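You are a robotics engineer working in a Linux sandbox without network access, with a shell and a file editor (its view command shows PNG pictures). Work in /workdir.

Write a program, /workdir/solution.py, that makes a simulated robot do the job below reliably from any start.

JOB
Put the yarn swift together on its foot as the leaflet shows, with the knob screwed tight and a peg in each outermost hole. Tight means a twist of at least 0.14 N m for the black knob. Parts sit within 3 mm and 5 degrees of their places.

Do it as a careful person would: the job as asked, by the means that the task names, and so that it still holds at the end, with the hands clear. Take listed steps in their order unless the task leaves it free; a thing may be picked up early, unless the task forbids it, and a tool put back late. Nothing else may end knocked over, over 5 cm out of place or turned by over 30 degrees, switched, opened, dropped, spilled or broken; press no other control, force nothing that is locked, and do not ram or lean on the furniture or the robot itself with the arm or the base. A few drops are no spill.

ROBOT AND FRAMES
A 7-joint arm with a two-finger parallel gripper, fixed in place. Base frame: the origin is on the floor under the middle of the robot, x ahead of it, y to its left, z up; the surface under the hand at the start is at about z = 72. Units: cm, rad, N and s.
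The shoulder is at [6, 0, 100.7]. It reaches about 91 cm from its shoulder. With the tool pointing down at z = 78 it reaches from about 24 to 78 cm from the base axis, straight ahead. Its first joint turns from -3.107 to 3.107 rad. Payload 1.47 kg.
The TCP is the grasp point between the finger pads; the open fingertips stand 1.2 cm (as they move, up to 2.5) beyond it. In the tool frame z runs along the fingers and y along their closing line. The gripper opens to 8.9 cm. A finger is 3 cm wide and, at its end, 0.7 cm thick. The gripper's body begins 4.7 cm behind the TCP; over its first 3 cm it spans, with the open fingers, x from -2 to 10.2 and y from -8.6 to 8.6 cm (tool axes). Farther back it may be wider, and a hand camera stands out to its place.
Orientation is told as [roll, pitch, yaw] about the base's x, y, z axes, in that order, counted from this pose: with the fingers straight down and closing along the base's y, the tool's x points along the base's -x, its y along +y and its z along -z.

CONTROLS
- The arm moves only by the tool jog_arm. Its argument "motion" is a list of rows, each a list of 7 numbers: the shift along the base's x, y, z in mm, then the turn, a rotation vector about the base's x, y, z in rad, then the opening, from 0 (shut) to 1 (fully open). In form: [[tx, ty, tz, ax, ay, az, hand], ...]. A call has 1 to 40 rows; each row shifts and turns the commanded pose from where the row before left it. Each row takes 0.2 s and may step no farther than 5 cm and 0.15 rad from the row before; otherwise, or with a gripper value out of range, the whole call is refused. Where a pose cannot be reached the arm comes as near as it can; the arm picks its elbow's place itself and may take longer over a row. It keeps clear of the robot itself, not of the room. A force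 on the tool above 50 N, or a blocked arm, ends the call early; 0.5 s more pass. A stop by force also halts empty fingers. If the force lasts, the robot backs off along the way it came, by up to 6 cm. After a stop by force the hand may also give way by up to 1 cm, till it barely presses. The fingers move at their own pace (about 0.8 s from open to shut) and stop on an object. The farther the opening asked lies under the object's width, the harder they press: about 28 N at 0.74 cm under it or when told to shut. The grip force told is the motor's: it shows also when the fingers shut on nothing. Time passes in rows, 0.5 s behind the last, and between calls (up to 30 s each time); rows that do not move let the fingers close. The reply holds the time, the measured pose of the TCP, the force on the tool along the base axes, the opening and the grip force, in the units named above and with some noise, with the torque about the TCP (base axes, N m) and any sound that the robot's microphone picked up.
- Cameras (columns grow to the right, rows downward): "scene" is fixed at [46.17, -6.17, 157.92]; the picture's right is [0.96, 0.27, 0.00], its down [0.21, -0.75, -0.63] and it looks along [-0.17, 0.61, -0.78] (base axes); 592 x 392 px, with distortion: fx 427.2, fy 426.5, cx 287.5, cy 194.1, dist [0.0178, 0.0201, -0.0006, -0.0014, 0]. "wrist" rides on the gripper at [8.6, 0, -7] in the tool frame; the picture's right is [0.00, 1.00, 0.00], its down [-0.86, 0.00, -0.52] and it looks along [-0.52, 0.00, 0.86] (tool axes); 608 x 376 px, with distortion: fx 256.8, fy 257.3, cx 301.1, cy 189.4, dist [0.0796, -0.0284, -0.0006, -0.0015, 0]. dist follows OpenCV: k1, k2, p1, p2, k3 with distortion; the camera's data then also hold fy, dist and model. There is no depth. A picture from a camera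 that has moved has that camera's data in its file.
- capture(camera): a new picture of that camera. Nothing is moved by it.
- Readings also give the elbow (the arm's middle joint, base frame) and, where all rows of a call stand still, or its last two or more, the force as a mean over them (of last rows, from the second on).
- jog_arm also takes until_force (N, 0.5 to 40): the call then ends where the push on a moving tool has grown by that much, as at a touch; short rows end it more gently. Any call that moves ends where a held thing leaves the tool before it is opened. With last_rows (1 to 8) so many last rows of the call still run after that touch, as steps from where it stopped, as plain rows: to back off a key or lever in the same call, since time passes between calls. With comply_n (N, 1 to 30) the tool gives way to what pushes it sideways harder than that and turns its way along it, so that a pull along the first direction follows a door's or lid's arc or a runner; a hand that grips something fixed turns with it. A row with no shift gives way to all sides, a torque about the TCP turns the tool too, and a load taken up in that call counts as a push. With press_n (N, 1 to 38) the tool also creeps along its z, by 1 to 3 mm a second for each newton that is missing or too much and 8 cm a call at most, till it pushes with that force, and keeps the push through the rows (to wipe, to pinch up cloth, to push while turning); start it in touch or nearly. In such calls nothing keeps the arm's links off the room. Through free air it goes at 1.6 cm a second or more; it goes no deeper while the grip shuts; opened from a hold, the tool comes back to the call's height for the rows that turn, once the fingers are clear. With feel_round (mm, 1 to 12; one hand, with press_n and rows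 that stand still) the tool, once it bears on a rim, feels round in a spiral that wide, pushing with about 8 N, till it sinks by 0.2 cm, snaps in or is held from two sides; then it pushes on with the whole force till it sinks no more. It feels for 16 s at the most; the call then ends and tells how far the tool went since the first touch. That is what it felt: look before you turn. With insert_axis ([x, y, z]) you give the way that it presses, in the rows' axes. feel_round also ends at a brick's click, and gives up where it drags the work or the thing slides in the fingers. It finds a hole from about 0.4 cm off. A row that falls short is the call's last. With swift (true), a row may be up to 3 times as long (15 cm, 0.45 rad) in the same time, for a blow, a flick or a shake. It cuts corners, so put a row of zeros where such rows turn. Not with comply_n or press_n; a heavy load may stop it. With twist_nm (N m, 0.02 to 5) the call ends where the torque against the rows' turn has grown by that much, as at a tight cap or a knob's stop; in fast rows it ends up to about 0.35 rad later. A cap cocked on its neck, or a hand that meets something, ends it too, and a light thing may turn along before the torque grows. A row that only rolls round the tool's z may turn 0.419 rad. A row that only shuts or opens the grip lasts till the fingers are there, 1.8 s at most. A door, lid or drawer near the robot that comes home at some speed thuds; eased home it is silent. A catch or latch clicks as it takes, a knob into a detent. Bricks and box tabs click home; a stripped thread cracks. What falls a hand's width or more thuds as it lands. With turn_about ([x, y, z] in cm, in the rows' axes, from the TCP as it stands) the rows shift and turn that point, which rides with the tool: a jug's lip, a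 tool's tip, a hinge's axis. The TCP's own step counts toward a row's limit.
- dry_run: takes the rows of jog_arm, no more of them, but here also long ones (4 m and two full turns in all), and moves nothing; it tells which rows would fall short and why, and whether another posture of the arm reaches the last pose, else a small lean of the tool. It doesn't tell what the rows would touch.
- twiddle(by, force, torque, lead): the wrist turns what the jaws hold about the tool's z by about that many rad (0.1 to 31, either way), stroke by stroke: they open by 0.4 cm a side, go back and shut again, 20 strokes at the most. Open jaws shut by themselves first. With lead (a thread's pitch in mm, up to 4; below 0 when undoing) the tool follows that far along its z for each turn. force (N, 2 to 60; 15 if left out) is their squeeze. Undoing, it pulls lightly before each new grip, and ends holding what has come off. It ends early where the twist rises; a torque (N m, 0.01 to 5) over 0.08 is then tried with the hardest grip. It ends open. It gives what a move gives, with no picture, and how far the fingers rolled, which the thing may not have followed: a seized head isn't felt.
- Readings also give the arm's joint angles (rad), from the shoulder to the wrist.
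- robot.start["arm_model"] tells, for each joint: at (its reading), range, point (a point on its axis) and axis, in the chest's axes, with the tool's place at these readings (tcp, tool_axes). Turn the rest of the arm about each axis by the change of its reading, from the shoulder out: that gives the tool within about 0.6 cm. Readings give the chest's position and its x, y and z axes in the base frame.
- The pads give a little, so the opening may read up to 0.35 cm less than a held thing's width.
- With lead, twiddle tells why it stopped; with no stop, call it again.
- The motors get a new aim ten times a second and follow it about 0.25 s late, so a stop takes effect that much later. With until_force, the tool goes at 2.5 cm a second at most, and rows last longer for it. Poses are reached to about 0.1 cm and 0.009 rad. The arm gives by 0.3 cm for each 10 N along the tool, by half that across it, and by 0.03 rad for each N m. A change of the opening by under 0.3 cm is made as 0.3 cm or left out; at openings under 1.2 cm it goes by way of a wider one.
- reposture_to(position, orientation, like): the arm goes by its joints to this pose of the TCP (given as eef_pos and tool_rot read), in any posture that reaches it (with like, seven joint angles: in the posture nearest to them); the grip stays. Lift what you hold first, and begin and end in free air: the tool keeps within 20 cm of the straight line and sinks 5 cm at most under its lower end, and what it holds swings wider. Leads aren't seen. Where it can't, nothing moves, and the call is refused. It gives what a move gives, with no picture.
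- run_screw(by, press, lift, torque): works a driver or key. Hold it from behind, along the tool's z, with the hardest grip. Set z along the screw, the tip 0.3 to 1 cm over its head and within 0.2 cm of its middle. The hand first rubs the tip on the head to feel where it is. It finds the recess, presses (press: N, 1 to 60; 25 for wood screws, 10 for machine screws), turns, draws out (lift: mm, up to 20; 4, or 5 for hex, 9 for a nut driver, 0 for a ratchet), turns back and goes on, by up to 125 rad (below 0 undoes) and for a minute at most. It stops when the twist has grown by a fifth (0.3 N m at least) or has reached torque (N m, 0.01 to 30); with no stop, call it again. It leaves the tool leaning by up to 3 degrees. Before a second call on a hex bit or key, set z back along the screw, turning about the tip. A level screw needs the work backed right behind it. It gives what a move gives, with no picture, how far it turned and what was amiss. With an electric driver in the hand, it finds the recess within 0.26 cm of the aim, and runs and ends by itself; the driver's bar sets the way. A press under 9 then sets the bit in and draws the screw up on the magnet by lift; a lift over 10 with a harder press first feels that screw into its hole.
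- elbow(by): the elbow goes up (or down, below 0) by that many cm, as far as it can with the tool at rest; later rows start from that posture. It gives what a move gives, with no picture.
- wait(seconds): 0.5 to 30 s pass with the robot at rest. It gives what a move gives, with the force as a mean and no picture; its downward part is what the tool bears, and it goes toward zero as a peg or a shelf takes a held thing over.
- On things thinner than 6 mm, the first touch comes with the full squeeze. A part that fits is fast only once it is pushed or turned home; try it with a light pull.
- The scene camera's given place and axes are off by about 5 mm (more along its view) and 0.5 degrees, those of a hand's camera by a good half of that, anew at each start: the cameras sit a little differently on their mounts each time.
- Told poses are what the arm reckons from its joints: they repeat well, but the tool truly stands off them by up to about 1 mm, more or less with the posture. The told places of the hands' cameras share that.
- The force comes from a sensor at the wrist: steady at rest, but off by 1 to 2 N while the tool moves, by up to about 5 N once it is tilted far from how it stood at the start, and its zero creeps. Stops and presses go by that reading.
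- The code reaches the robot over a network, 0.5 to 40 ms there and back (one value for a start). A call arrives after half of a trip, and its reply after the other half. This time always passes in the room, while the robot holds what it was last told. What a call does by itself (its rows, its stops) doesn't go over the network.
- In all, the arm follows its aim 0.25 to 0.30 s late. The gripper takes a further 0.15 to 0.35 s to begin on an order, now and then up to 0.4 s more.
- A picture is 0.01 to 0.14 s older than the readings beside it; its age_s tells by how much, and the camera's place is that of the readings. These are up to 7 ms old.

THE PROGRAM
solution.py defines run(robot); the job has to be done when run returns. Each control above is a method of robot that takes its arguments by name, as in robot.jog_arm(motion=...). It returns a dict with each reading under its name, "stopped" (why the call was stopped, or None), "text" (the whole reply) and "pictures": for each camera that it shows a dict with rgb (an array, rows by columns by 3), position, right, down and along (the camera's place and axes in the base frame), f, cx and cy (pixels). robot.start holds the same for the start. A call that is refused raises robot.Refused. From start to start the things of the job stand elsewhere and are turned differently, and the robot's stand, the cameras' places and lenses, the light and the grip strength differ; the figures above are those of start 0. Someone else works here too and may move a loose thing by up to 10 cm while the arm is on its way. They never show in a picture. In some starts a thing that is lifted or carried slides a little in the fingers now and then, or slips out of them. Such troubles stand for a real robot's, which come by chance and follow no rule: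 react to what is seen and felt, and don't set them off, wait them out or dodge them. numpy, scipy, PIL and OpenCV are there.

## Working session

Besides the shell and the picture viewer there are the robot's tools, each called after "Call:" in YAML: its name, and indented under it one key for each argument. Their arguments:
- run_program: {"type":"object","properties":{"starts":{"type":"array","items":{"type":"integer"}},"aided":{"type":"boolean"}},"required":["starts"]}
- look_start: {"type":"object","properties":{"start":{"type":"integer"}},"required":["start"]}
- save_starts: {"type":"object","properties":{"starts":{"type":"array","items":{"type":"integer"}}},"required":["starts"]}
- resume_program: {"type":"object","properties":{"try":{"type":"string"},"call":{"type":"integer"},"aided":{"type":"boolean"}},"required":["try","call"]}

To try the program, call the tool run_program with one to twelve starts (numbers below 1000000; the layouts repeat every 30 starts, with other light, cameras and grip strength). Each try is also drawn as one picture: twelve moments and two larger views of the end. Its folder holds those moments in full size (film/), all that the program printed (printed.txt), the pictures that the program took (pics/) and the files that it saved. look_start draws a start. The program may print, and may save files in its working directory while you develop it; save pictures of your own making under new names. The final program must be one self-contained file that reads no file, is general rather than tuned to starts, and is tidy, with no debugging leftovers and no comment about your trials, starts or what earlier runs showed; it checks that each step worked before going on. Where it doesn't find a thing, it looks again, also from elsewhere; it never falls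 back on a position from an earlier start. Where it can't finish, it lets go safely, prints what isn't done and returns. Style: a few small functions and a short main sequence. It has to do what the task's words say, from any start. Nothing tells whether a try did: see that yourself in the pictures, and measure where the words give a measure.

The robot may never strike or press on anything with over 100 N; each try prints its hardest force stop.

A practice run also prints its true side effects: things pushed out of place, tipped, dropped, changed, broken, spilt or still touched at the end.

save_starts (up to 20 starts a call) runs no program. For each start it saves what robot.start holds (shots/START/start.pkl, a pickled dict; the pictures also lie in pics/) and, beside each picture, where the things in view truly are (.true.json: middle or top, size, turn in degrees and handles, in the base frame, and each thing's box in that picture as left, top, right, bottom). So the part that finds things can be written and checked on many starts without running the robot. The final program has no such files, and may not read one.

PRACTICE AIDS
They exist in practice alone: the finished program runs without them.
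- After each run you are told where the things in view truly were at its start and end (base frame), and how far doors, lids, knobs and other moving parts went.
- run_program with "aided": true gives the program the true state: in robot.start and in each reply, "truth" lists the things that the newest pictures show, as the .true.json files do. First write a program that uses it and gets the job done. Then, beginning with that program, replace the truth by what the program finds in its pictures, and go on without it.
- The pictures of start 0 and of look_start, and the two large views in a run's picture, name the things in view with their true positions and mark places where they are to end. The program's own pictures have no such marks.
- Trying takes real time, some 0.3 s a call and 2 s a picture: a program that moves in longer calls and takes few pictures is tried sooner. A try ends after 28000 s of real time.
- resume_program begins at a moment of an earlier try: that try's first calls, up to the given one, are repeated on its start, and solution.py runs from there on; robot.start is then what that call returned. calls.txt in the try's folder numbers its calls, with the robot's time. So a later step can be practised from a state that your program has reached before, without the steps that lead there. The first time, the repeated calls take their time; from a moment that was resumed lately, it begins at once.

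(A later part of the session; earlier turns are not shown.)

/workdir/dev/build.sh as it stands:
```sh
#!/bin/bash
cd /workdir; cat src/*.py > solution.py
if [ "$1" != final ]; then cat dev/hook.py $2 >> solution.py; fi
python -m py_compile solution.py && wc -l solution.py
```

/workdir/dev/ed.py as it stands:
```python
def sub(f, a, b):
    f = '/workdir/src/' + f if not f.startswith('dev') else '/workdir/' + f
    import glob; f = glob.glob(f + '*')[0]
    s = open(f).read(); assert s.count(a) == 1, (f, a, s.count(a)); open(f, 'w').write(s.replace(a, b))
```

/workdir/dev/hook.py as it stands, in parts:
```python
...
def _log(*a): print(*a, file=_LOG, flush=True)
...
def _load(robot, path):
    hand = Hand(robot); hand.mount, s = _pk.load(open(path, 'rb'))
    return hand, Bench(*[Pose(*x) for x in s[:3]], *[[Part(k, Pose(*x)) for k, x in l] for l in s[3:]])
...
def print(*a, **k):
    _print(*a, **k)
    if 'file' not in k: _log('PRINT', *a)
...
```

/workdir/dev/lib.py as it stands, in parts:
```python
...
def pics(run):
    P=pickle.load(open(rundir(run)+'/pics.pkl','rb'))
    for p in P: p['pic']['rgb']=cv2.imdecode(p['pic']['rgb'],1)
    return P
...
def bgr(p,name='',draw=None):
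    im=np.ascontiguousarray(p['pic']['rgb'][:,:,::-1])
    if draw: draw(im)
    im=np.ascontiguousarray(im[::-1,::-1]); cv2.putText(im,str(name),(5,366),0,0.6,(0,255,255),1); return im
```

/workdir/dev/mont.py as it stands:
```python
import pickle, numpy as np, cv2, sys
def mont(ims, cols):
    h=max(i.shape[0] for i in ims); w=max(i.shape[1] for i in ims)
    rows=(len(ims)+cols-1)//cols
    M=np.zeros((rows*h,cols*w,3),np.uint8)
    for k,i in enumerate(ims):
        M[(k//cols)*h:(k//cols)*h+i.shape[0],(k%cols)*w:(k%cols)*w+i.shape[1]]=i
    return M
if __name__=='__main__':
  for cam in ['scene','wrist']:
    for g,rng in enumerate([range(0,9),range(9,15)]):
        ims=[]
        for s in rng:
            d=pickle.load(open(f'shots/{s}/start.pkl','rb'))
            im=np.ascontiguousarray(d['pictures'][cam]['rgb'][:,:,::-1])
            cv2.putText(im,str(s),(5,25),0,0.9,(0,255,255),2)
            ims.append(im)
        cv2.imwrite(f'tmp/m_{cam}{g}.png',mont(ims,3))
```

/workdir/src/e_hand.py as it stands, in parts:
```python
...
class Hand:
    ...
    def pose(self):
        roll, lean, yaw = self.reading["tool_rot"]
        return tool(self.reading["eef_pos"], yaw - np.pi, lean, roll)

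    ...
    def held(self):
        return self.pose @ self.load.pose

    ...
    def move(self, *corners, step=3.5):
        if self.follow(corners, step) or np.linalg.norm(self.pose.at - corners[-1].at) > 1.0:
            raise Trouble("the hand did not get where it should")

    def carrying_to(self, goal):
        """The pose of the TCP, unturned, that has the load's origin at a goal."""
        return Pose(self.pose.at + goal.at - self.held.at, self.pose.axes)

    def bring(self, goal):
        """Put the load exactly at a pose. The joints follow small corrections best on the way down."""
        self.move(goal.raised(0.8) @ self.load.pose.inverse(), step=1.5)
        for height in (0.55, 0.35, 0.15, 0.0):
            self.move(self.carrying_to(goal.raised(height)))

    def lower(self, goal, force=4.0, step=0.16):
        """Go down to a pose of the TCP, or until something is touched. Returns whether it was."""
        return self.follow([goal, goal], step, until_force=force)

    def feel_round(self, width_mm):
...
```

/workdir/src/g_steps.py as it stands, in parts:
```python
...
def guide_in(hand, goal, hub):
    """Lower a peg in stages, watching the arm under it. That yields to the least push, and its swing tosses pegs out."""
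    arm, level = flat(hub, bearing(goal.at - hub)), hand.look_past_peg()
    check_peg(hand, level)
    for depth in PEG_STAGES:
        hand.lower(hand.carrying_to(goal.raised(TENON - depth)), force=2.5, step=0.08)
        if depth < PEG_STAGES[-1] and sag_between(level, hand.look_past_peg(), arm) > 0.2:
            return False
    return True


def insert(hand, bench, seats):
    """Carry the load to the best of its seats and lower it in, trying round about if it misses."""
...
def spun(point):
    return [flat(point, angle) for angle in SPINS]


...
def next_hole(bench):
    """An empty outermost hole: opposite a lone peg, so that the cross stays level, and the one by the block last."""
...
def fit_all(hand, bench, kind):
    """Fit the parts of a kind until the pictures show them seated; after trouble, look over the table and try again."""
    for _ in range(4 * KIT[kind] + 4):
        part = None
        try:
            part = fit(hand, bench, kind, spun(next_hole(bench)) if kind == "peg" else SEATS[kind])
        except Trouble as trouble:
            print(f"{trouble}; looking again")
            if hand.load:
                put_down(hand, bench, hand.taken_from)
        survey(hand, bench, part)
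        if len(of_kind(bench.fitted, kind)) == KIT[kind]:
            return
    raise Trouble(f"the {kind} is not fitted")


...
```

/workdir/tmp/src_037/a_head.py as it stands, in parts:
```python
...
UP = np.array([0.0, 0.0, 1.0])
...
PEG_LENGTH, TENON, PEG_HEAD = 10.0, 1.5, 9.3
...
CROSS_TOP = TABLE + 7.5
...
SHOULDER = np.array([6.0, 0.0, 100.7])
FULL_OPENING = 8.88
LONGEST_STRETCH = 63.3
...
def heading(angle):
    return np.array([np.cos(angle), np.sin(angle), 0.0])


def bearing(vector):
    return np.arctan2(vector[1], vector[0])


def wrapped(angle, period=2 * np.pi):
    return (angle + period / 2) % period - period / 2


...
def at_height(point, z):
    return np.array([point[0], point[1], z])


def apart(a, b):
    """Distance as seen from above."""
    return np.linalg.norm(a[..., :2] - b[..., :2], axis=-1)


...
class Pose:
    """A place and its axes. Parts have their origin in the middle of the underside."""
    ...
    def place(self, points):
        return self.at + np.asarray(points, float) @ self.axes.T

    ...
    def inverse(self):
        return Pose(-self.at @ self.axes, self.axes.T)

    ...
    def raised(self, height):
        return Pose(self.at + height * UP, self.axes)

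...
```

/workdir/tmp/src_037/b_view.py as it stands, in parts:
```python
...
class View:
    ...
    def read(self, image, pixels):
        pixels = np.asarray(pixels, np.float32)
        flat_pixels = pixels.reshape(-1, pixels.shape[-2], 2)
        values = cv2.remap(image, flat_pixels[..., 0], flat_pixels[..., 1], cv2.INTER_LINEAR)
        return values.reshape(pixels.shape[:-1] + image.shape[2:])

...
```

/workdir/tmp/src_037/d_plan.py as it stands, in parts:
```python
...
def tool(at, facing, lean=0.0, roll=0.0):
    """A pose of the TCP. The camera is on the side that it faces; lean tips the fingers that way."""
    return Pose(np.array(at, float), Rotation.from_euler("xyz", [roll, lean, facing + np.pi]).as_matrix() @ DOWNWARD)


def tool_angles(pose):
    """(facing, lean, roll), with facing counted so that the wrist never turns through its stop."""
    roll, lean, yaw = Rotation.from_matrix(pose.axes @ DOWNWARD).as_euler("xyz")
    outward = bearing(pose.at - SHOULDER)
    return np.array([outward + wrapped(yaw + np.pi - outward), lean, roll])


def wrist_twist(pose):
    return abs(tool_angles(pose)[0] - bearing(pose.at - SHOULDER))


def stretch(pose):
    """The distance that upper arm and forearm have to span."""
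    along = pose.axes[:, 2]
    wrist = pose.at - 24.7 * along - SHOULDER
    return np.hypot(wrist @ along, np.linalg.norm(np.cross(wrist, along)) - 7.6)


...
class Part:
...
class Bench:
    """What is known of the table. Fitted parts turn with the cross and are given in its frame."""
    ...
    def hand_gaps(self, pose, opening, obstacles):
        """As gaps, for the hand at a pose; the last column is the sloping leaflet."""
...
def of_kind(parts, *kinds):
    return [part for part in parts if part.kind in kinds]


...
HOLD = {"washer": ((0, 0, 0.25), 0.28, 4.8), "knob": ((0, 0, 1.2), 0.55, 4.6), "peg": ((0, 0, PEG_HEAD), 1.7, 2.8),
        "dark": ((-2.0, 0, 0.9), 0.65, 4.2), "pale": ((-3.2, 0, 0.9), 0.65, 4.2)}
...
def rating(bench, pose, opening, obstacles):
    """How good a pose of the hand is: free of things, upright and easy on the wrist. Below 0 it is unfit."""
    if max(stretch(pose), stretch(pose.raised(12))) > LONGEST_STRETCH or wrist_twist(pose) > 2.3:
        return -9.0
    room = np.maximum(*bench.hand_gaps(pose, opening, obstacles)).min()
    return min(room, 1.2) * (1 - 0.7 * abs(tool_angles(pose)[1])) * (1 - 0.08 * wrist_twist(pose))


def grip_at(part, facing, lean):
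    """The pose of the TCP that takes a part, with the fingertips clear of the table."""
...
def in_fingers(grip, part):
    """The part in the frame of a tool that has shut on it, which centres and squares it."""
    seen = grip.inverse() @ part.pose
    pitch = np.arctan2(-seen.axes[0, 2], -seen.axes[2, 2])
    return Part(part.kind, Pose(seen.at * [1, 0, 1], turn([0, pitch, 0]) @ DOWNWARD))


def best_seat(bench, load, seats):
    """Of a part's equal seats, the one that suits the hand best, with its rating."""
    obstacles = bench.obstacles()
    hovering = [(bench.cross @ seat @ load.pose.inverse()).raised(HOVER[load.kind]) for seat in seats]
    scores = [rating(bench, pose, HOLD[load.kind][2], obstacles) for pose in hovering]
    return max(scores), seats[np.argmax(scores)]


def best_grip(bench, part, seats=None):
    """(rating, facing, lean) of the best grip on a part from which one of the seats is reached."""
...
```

View /workdir/tmp/a.png

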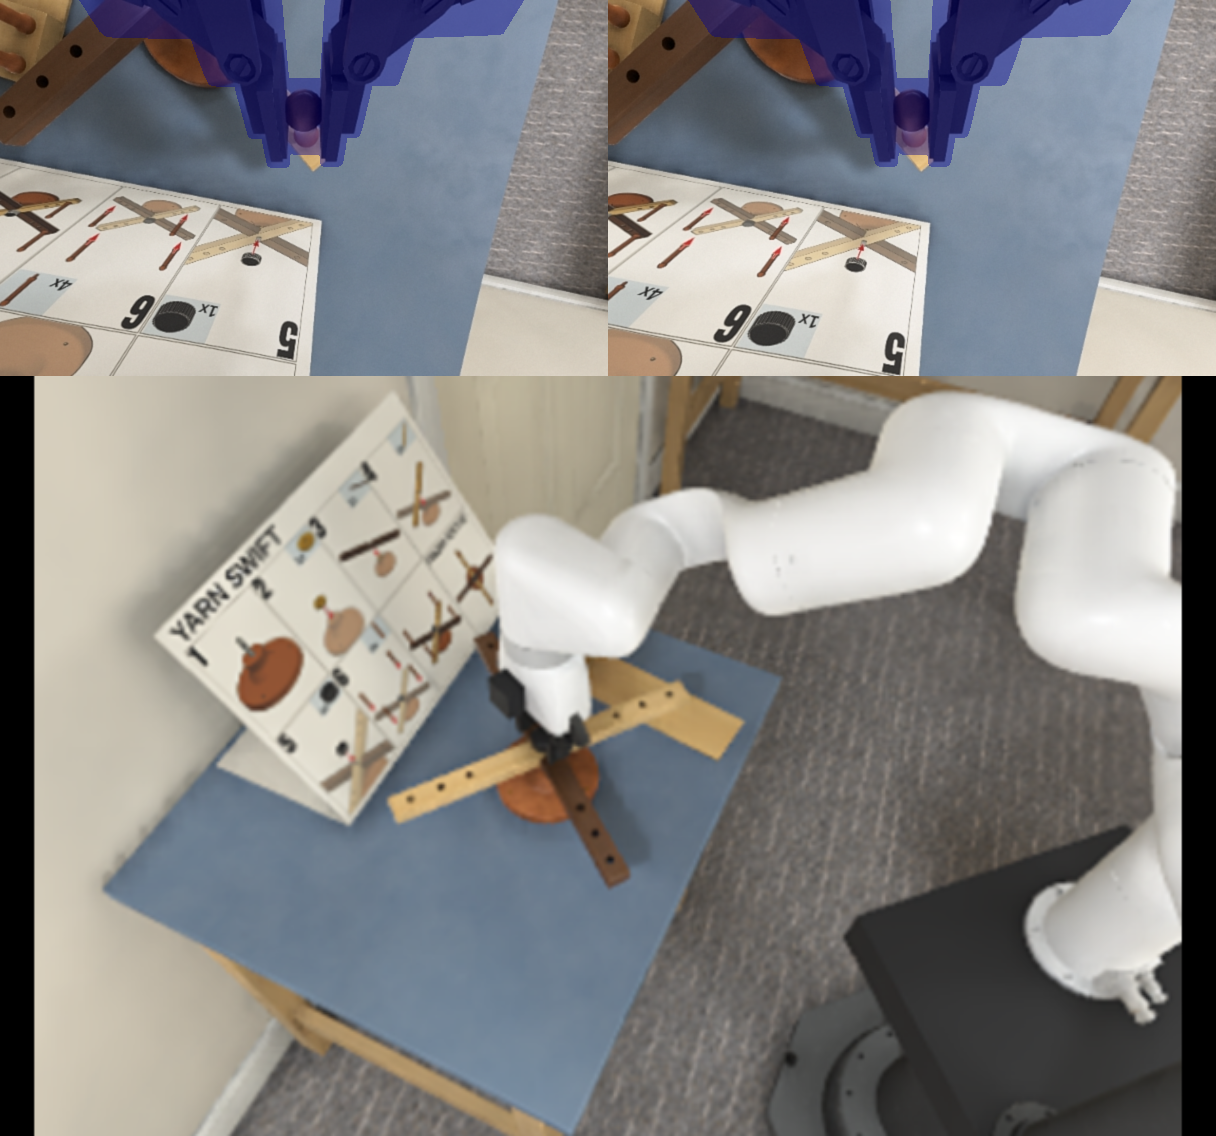

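```bash
cd /workdir && cat > dev/sagstat.py <<'E'
import sys,re,glob,numpy as np
rows=[]
for b in sys.argv[1:]:
    for f in sorted(glob.glob(f'/workdir/runs/{b}_*/log.txt')):
        for m in re.finditer(r'pic \d+ \[.*?\] \[(.*?)\]\n\s+peg at \[.*?\] face (\S+) arms (.*) pegs .*\n\s+sag_between (\S+)',open(f).read()):
            rows.append((round(eval(m[1])[1],1)+0,int(m[2]),max([77.7-a[0] for a in eval(m[3])]+[0]),float(m[4])))
R=np.array(rows)
for l in sorted(set(R[:,0])):
    for name,sel in (('front',abs(R[:,1])<65),('other',abs(R[:,1])>=65)):
        s=R[(R[:,0]==l)&sel]
        if len(s):
            z=s[s[:,2]<.05]; print(l,name,len(z),'zero: sd %.2f max %.2f'%(z[:,3].std(),z[:,3].max()) if len(z) else '',' '.join(f'{a:.1f}>{b:.2f}' for a,b in s[s[:,2]>.05][:,2:]))
E
python dev/sagstat.py 035 037
cat > tmp/c5.py <<'E'
import sys; sys.path.insert(0,'/workdir/dev')
from lib import *
import lib
def load(path):
    m,s=pickle.load(open(path,'rb')); return Bench(*[Pose(*x) for x in s[:3]], *[[Part(k, Pose(*x)) for k, x in l] for l in s[3:]])
def rat(head):
    def rating(bench, pose, opening, obstacles):
        if max(stretch(pose), stretch(pose.raised(head if pose.at[2]>88 else 12))) > LONGEST_STRETCH or wrist_twist(pose) > 2.3: return -9.0
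        room = np.maximum(*bench.hand_gaps(pose, opening, obstacles)).min()
        return min(room, 1.2) * (1 - 0.7 * abs(tool_angles(pose)[1])) * (1 - 0.08 * wrist_twist(pose))
    return rating
for f in sorted(glob.glob('runs/03[35]_*/state_peg.pkl')):
    out=[]
    for head in (12,1):
        lib.rating=rat(head); b=load(f); o=[]
        for i in range(4):
            seats=spun(next_hole(b)); part=max(of_kind(b.loose,'peg'),key=lambda p:best_grip(b,p,seats)[0]); s,fa,le=best_grip(b,part,seats)
            seat=best_seat(b,in_fingers(grip_at(part,fa,le),part),seats)[1]; b.loose.remove(part); b.fitted.append(Part('peg',seat))
            o.append(f'{le:.1f}/{np.degrees(wrapped(seat.angle+np.pi-bearing(seat.at))):.0f}/{apart(b.cross.place(seat.at),SHOULDER):.0f}')
        out.append(' '.join(o))
    print(f[5:17],' || '.join(out))
E
python tmp/c5.py
```

```text
-0.1 front 2 zero: sd 0.01 max 0.01 0.3>0.27 0.7>0.51 0.5>0.39 0.2>0.25
0.0 front 10 zero: sd 0.05 max 0.08 0.4>0.32 0.5>0.20
0.0 other 40 zero: sd 0.03 max 0.07 0.3>0.30 0.3>0.29
0.1 front 10 zero: sd 0.04 max 0.04 0.5>0.45
0.1 other 4 zero: sd 0.00 max 0.03 0.3>0.29 0.4>0.39 0.6>0.58
0.2 front 12 zero: sd 0.05 max 0.13 0.2>0.26
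0.2 other 7 zero: sd 0.02 max 0.07 0.4>0.35 0.3>0.27 0.3>0.27 0.5>0.40 0.6>0.51 0.5>0.40 0.1>0.10 0.3>0.30 0.4>0.36
0.3 front 12 zero: sd 0.06 max 0.13 
0.3 other 2 zero: sd 0.01 max 0.01 0.4>0.34
0.4 front 4 zero: sd 0.07 max 0.15 
0.6 front 4 zero: sd 0.13 max 0.42 0.4>0.06 0.6>-0.06
0.6 other 2 zero: sd 0.00 max 0.07 
033_start0/s 0.1/-30/67 0.0/120/43 0.0/-120/45 0.1/40/66 || 0.1/-30/67 0.0/120/43 0.0/-120/45 0.0/40/66
033_start1/s 0.6/-40/74 0.0/120/53 0.3/-130/51 0.4/30/75 || 0.2/-40/74 0.0/120/53 0.3/-130/51 0.3/30/75
033_start10/ 0.1/-50/65 0.0/100/51 0.2/-140/42 0.3/20/71 || 0.0/-50/65 0.0/100/51 0.2/-140/42 0.1/20/71
033_start11/ 0.2/10/68 0.0/-160/37 0.0/-60/58 0.0/80/51 || 0.1/10/68 0.0/-160/37 0.0/-60/58 0.0/80/51
033_start12/ 0.3/-30/70 0.0/130/46 0.0/-120/48 0.2/40/69 || 0.1/-30/70 0.0/130/46 0.0/-120/48 0.1/40/69
033_start13/ 0.1/10/62 0.0/-160/31 0.0/-60/53 0.0/90/44 || 0.1/10/62 0.0/-160/31 0.0/-60/53 0.0/90/44
033_start2/s 0.2/-40/68 0.0/110/50 0.2/-130/45 0.3/30/71 || 0.1/-40/68 0.0/110/50 0.2/-130/45 0.2/30/71
033_start3/s 0.1/-60/61 0.0/80/56 0.1/-170/41 0.3/10/72 || 0.1/-60/61 0.0/80/56 0.1/-170/41 0.2/10/72
033_start6/s 0.2/10/68 0.0/-170/36 0.0/-70/56 0.0/80/52 || 0.1/10/68 0.0/-170/36 0.0/-70/56 0.0/80/52
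033_start8/s 0.1/-50/66 0.0/100/51 0.1/-140/43 0.3/20/71 || 0.1/-50/66 0.0/100/51 0.1/-140/43 0.1/20/71
035_start10/ 0.1/-50/65 0.0/100/51 0.2/-140/42 0.3/20/71 || 0.0/-50/65 0.0/100/51 0.2/-140/42 0.1/20/71
035_start11/ 0.2/10/68 0.0/-160/37 0.0/-60/58 0.0/80/52 || 0.0/10/68 0.0/-160/37 0.0/-60/58 0.0/80/52
035_start14/ 0.1/-60/62 0.1/80/56 0.6/-160/41 0.3/10/72 || 0.1/-60/62 0.1/80/56 0.6/-160/41 0.3/10/72
035_start2/s 0.2/-40/68 0.0/110/50 0.2/-130/45 0.3/30/71 || 0.1/-40/68 0.0/110/50 0.2/-130/45 0.2/30/71
035_start34/ 0.1/-60/58 0.0/90/50 0.0/-160/36 0.2/10/67 || 0.1/-60/58 0.0/90/50 0.0/-160/36 0.0/10/67
035_start35/ 0.4/-40/74 0.0/120/52 0.2/-130/51 0.4/30/74 || 0.2/-40/74 0.1/120/52 0.0/-130/51 0.3/30/74
035_start37/ 0.1/20/62 0.0/-150/32 0.0/-50/55 0.0/90/43 || 0.1/20/62 0.0/-150/32 0.0/-50/55 0.0/90/43
035_start39/ 0.1/-30/61 0.0/120/37 0.0/-110/39 0.0/40/59 || 0.1/-30/61 0.0/120/37 0.0/-110/39 0.0/40/59
```

```bash
cd /workdir && cat > tmp/x.py <<'E'
def _run(robot):
    hand, bench = _load(robot, '/workdir/runs/033_start0/state_peg.pkl')
    rng = np.random.default_rng(1); hand.opening = 3.0
    hand.load = None; tip = Pose(np.array([0, 0, 10.0]))
    hand.move(Pose(at_height(hand.pose.at, 98), hand.pose.axes))
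    out = []
    for i in range(48):
        mode = i % 4
        a = rng.uniform(0.6, 1.1); r = rng.uniform(38, 62)
        p = tool(SHOULDER * [1, 1, 0] + r * heading(a) + 96 * UP, a + rng.uniform(-.6, .6), rng.uniform(0, .2))
        hand.move(p.raised(2)); goal = (p @ tip).at
        err = lambda h=0: goal + h * UP - (hand.pose @ tip).at
        def row(*ds): hand.reading = robot.jog_arm(motion=[[*10 * d, 0, 0, 0, hand.opening / FULL_OPENING] for d in ds] + [[0] * 6 + [hand.opening / FULL_OPENING]] * 2)
        hand.move(p.raised(0.5), step=1.5); E = [err(.5)]
        row(err(.5) * 0.7 - .5 * UP); E.append(err())
        for k in range(8):
            e = err()
            if np.linalg.norm(e[:2]) < 0.03: break
            if mode == 0: row(0.6 * e)
            if mode == 1: row(0.3 * UP + 0.6 * e, -0.15 * UP, -0.15 * UP)
            if mode == 2: row(0.35 * e)
            if mode == 3: row(0.3 * UP + 0.35 * e, -0.15 * UP, -0.15 * UP)
            E.append(err())
        hand.lower(hand.pose.raised(-0.6), force=2.5, step=0.08); f = err(-.6)
        out.append((mode, np.array(E), f)); _log('X', mode, np.linalg.norm(np.array(E)[:, :2], axis=1), f)
    _pk.dump(out, open('land.pkl', 'wb'))
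E
dev/build.sh dev tmp/x.py
```

```text
1323 solution.py
```

Call:
resume_program:
  try: "033_start0"
  call: 124

```text
start 0: the program ran to its end; ended at 943 s after 315 calls; force stops 0; side effects: none; picture: runs/038_start0/film.png
truly, at the start (base frame, cm): brass washer middle [39.5, 27.6, 73.4], turned -49.0 degrees; dark swift arm middle [20.6, 54.2, 72.9], turned -18.0 degrees; pale swift arm middle [19.4, 80.5, 72.9], turned -40.0 degrees; swift peg middle [53.5, 37.2, 77.5], turned -49.0 degrees; swift peg middle [51.0, 40.1, 77.5], turned -49.0 degrees; swift peg middle [50.6, 34.7, 77.5], turned -49.0 degrees; swift peg middle [48.1, 37.6, 77.5], turned -49.0 degrees; black knob middle [24.1, 33.7, 73.0], turned 82.0 degrees; peg board middle [42.9, 30.5, 73.0], turned -49.0 degrees
truly, at the end (base frame, cm): dark swift arm middle [30.7, 47.8, 78.6], turned 15.0 degrees; pale swift arm middle [30.7, 47.8, 78.6], turned -75.0 degrees; swift peg middle [53.5, 37.2, 77.5], turned -49.0 degrees; swift peg middle [51.0, 40.1, 77.5], turned -49.0 degrees; swift peg middle [50.6, 34.7, 77.5], turned -49.0 degrees; swift peg middle [48.1, 37.6, 77.5], turned -49.0 degrees; black knob middle [30.8, 47.7, 80.6], turned 57.0 degrees; peg board middle [42.9, 30.5, 73.0], turned -49.0 degrees; leaflet middle [53.8, 63.0, 85.3], turned -43.0 degrees
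truly, parts that move: light switch rocker turns from -7 (shut) to 7 (open) degrees: 7 at the start, 7 to 7 on the way, 7 at the end
```

```bash
cd /workdir && python - <<'E'
import pickle,numpy as np
np.set_printoptions(suppress=True,precision=3,linewidth=200)
O=pickle.load(open('runs/038_start0/land.pkl','rb'))
print('first',np.std([o[1][0] for o in O],0),'second',np.std([o[1][1] for o in O],0))
for m in range(4):
    S=[o for o in O if o[0]==m]
    print(m,'tries',[len(o[1])-2 for o in S],'entry rms',np.sqrt(np.mean([o[1][-1]**2 for o in S],0)),'after descent rms',np.sqrt(np.mean([o[2]**2 for o in S],0)),'max',max(np.linalg.norm(o[2][:2]) for o in S))
    a=np.vstack([o[1][1:-1,:2] for o in S]).ravel(); b=np.vstack([o[1][2:,:2] for o in S]).ravel(); k=a@b/(a@a); print('   slope',round(k,2),'resid',round(np.std(b-k*a),3))
E
```

```text
first [0.044 0.048 0.034] second [0.035 0.035 0.035]
0 tries [8, 5, 8, 0, 0, 0, 3, 1, 0, 6, 1, 4] entry rms [0.018 0.026 0.032] after descent rms [0.035 0.028 0.029] max 0.08335138321298083
   slope -0.2 resid 0.041
1 tries [4, 8, 1, 8, 1, 0, 4, 0, 1, 4, 4, 1] entry rms [0.018 0.018 0.033] after descent rms [0.018 0.024 0.034] max 0.05894104761030487
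   slope -0.25 resid 0.031
2 tries [8, 0, 8, 0, 0, 0, 0, 0, 0, 0, 5, 0] entry rms [0.021 0.015 0.049] after descent rms [0.032 0.027 0.05 ] max 0.06991120770803665
   slope -0.07 resid 0.043
3 tries [0, 4, 4, 0, 3, 5, 0, 3, 3, 4, 2, 1] entry rms [0.011 0.013 0.04 ] after descent rms [0.021 0.02  0.024] max 0.04131278680137601
   slope 0.15 resid 0.03
```

```bash
cd /workdir/dev && python - <<'E'
from ed import sub
s=open('/workdir/src/e_hand.py').read()
a=s.index('    def carrying_to'); b=s.index('    def lower')
s=s[:a]+'''    def bring(self, goal):
        """Put the load exactly at a pose. The joints stick and overshoot, so correct by part of the error, in little hops."""
        self.move(goal.raised(0.3) @ self.load.pose.inverse(), step=1.5)
        for _ in range(8):
            nearer = Pose(self.pose.at + (goal.at - self.held.at) * [0.4, 0.4, 0.9], self.pose.axes)
            self.move(nearer.raised(0.3), nearer, step=0.2)
            if apart(goal.at, self.held.at) < 0.03:
                break

'''+s[b:]
open('/workdir/src/e_hand.py','w').write(s)
sub('g_','hand.lower(hand.carrying_to(goal.raised(TENON - depth)), force=2.5, step=0.08)','hand.lower(hand.pose.raised(CROSS_TOP - depth - hand.held.at[2]), force=2.5, step=0.08)')
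sub('d_','def rating(bench, pose, opening, obstacles):','def rating(bench, pose, opening, obstacles, headroom=12.0):')
sub('d_','stretch(pose.raised(12)))','stretch(pose.raised(headroom)))')
sub('d_','''    scores = [rating(bench, pose, HOLD[load.kind][2], obstacles) for pose in hovering]''','''    headroom = 3.0 if load.kind == "peg" else 12.0
    scores = [rating(bench, pose, HOLD[load.kind][2], obstacles, headroom) for pose in hovering]''')
E
cd .. && dev/build.sh dev && cat > tmp/c6.py <<'E'
import sys; sys.path.insert(0,'/workdir/dev')
from lib import *
ims=[]
for run,ks in [('033_start2',(-3,-2)),('033_start10',(-3,-2)),('035_start35',(-2,-1)),('035_start39',(-3,-2)),('025_start8',(-2,)),('025_start1',(-2,))]:
    P=pics('runs/'+run)
    for k in ks: ims.append(bgr(P[k],f'{run} {k}'))
ims=ims[:9]
cv2.imwrite('tmp/a.png',np.vstack([np.hstack(ims[i:i+3]) for i in (0,3,6)]))
E
python tmp/c6.py
```

```text
1297 solution.py
```

View /workdir/tmp/a.png

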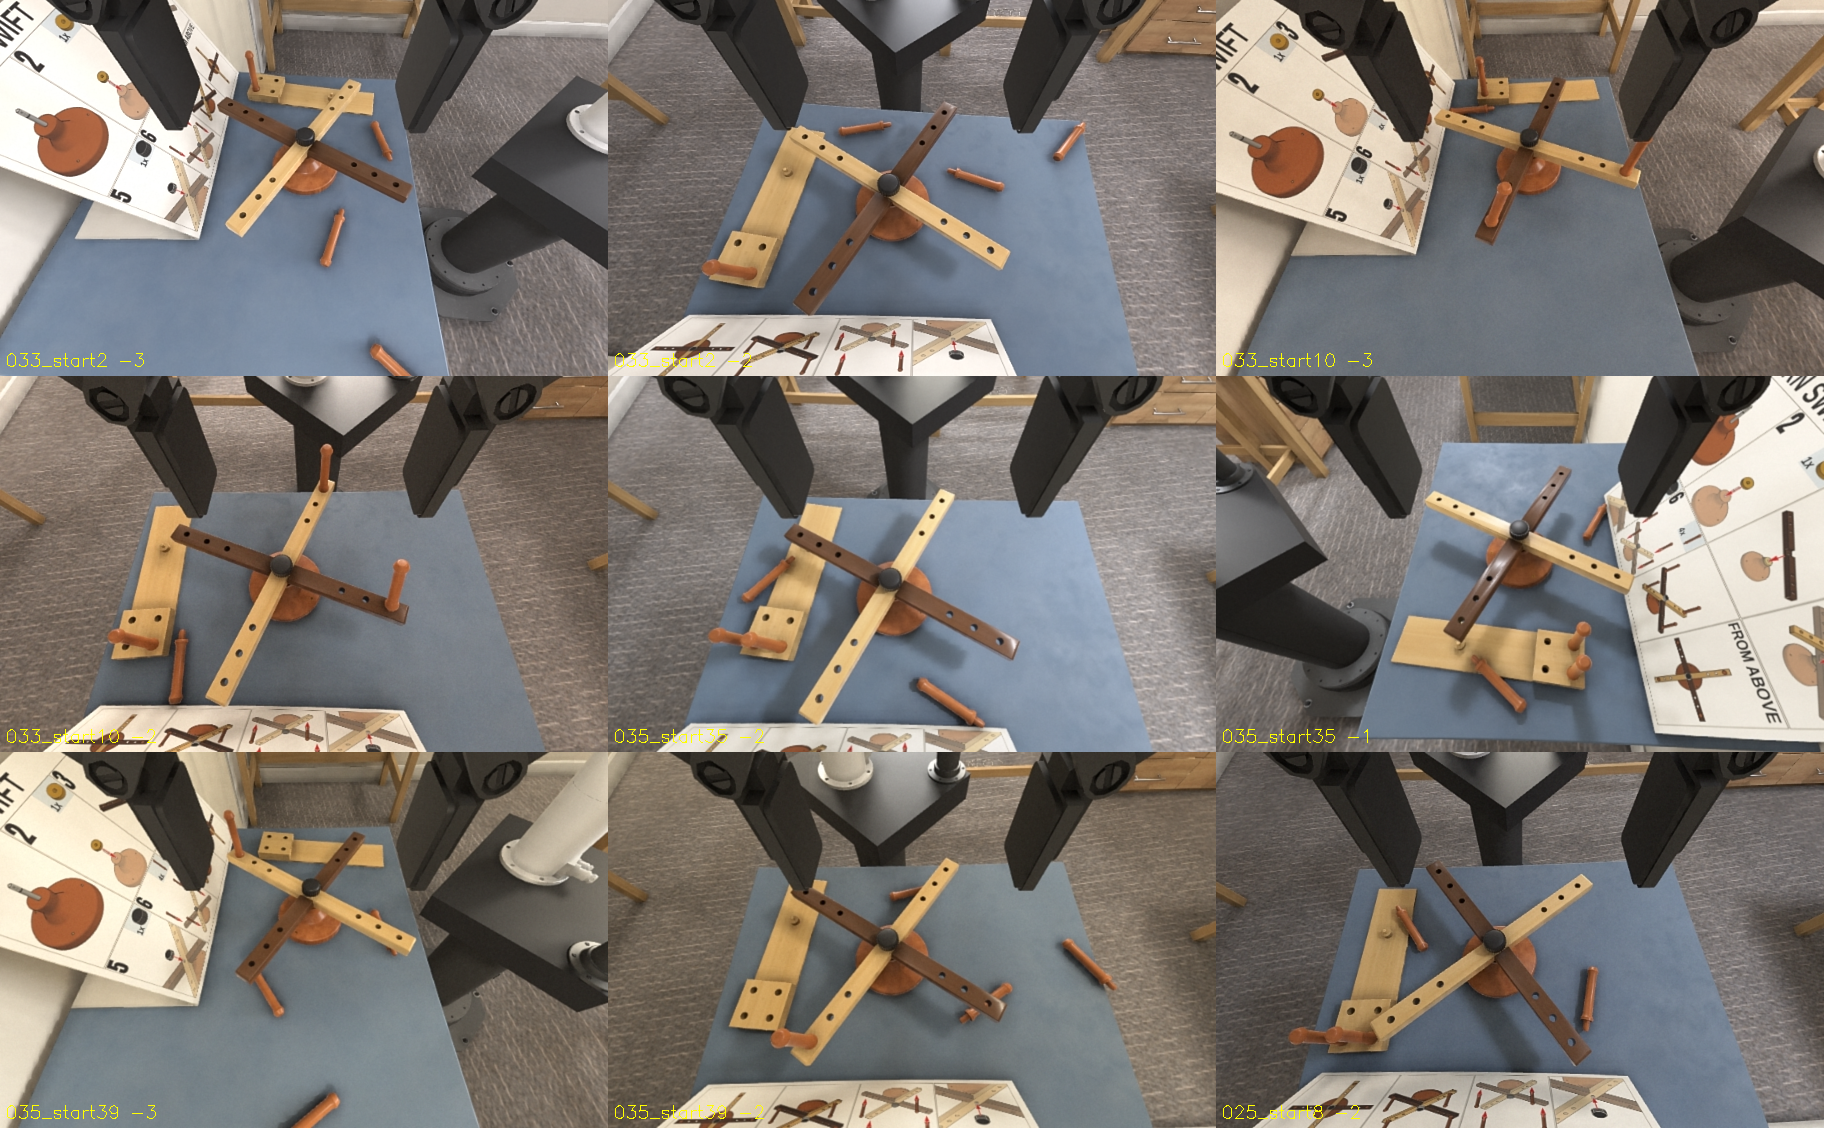

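```bash
cd /workdir && grep -H "PRINT" runs/025_*/log.txt runs/03[357]_*/log.txt | grep -v "PRINT done" | sed 's#runs/##; s#/log.txt:PRINT##; s/; looking again//' | awk '{k=$1; $1=""; a[k]=a[k]" |"$0} END{for(k in a) print k,a[k]}' | sort | cut -c1-260
```

```text
025_start1  | Not done: not found: peg
025_start10  | the pale does not find its seat | Not done: not found: pale
025_start11  | the pale does not find its seat | Not done: not found: pale
025_start12  | Not done: not found: peg
025_start3  | the knob has moved
025_start6  | a part slipped out of the fingers | Not done: not found: peg
025_start8  | Not done: not found: peg
033_start1  | a part slipped out of the fingers
033_start10  | Not done: not found: peg
033_start11  | a part slipped out of the fingers | Not done: not found: peg
033_start12  | the pale is not where it was
033_start13  | a part slipped out of the fingers
033_start2  | Not done: not found: peg
035_start14  | a part slipped out of the fingers | a part slipped out of the fingers
035_start35  | a part slipped out of the fingers | a part slipped out of the fingers | Not done: not found: peg
035_start39  | Not done: not found: peg
037_start35  | the peg has slid in the fingers
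```

```bash
cd /workdir && wc -l src/*.py && cat dev/build.sh
```

```text
  164 src/a_head.py
  291 src/b_view.py
   84 src/c_find.py
  172 src/d_plan.py
  105 src/e_hand.py
  112 src/f_survey.py
  287 src/g_steps.py
 1215 total
#!/bin/bash
cd /workdir; cat src/*.py > solution.py
if [ "$1" != final ]; then cat dev/hook.py $2 >> solution.py; fi
python -m py_compile solution.py && wc -l solution.py
```

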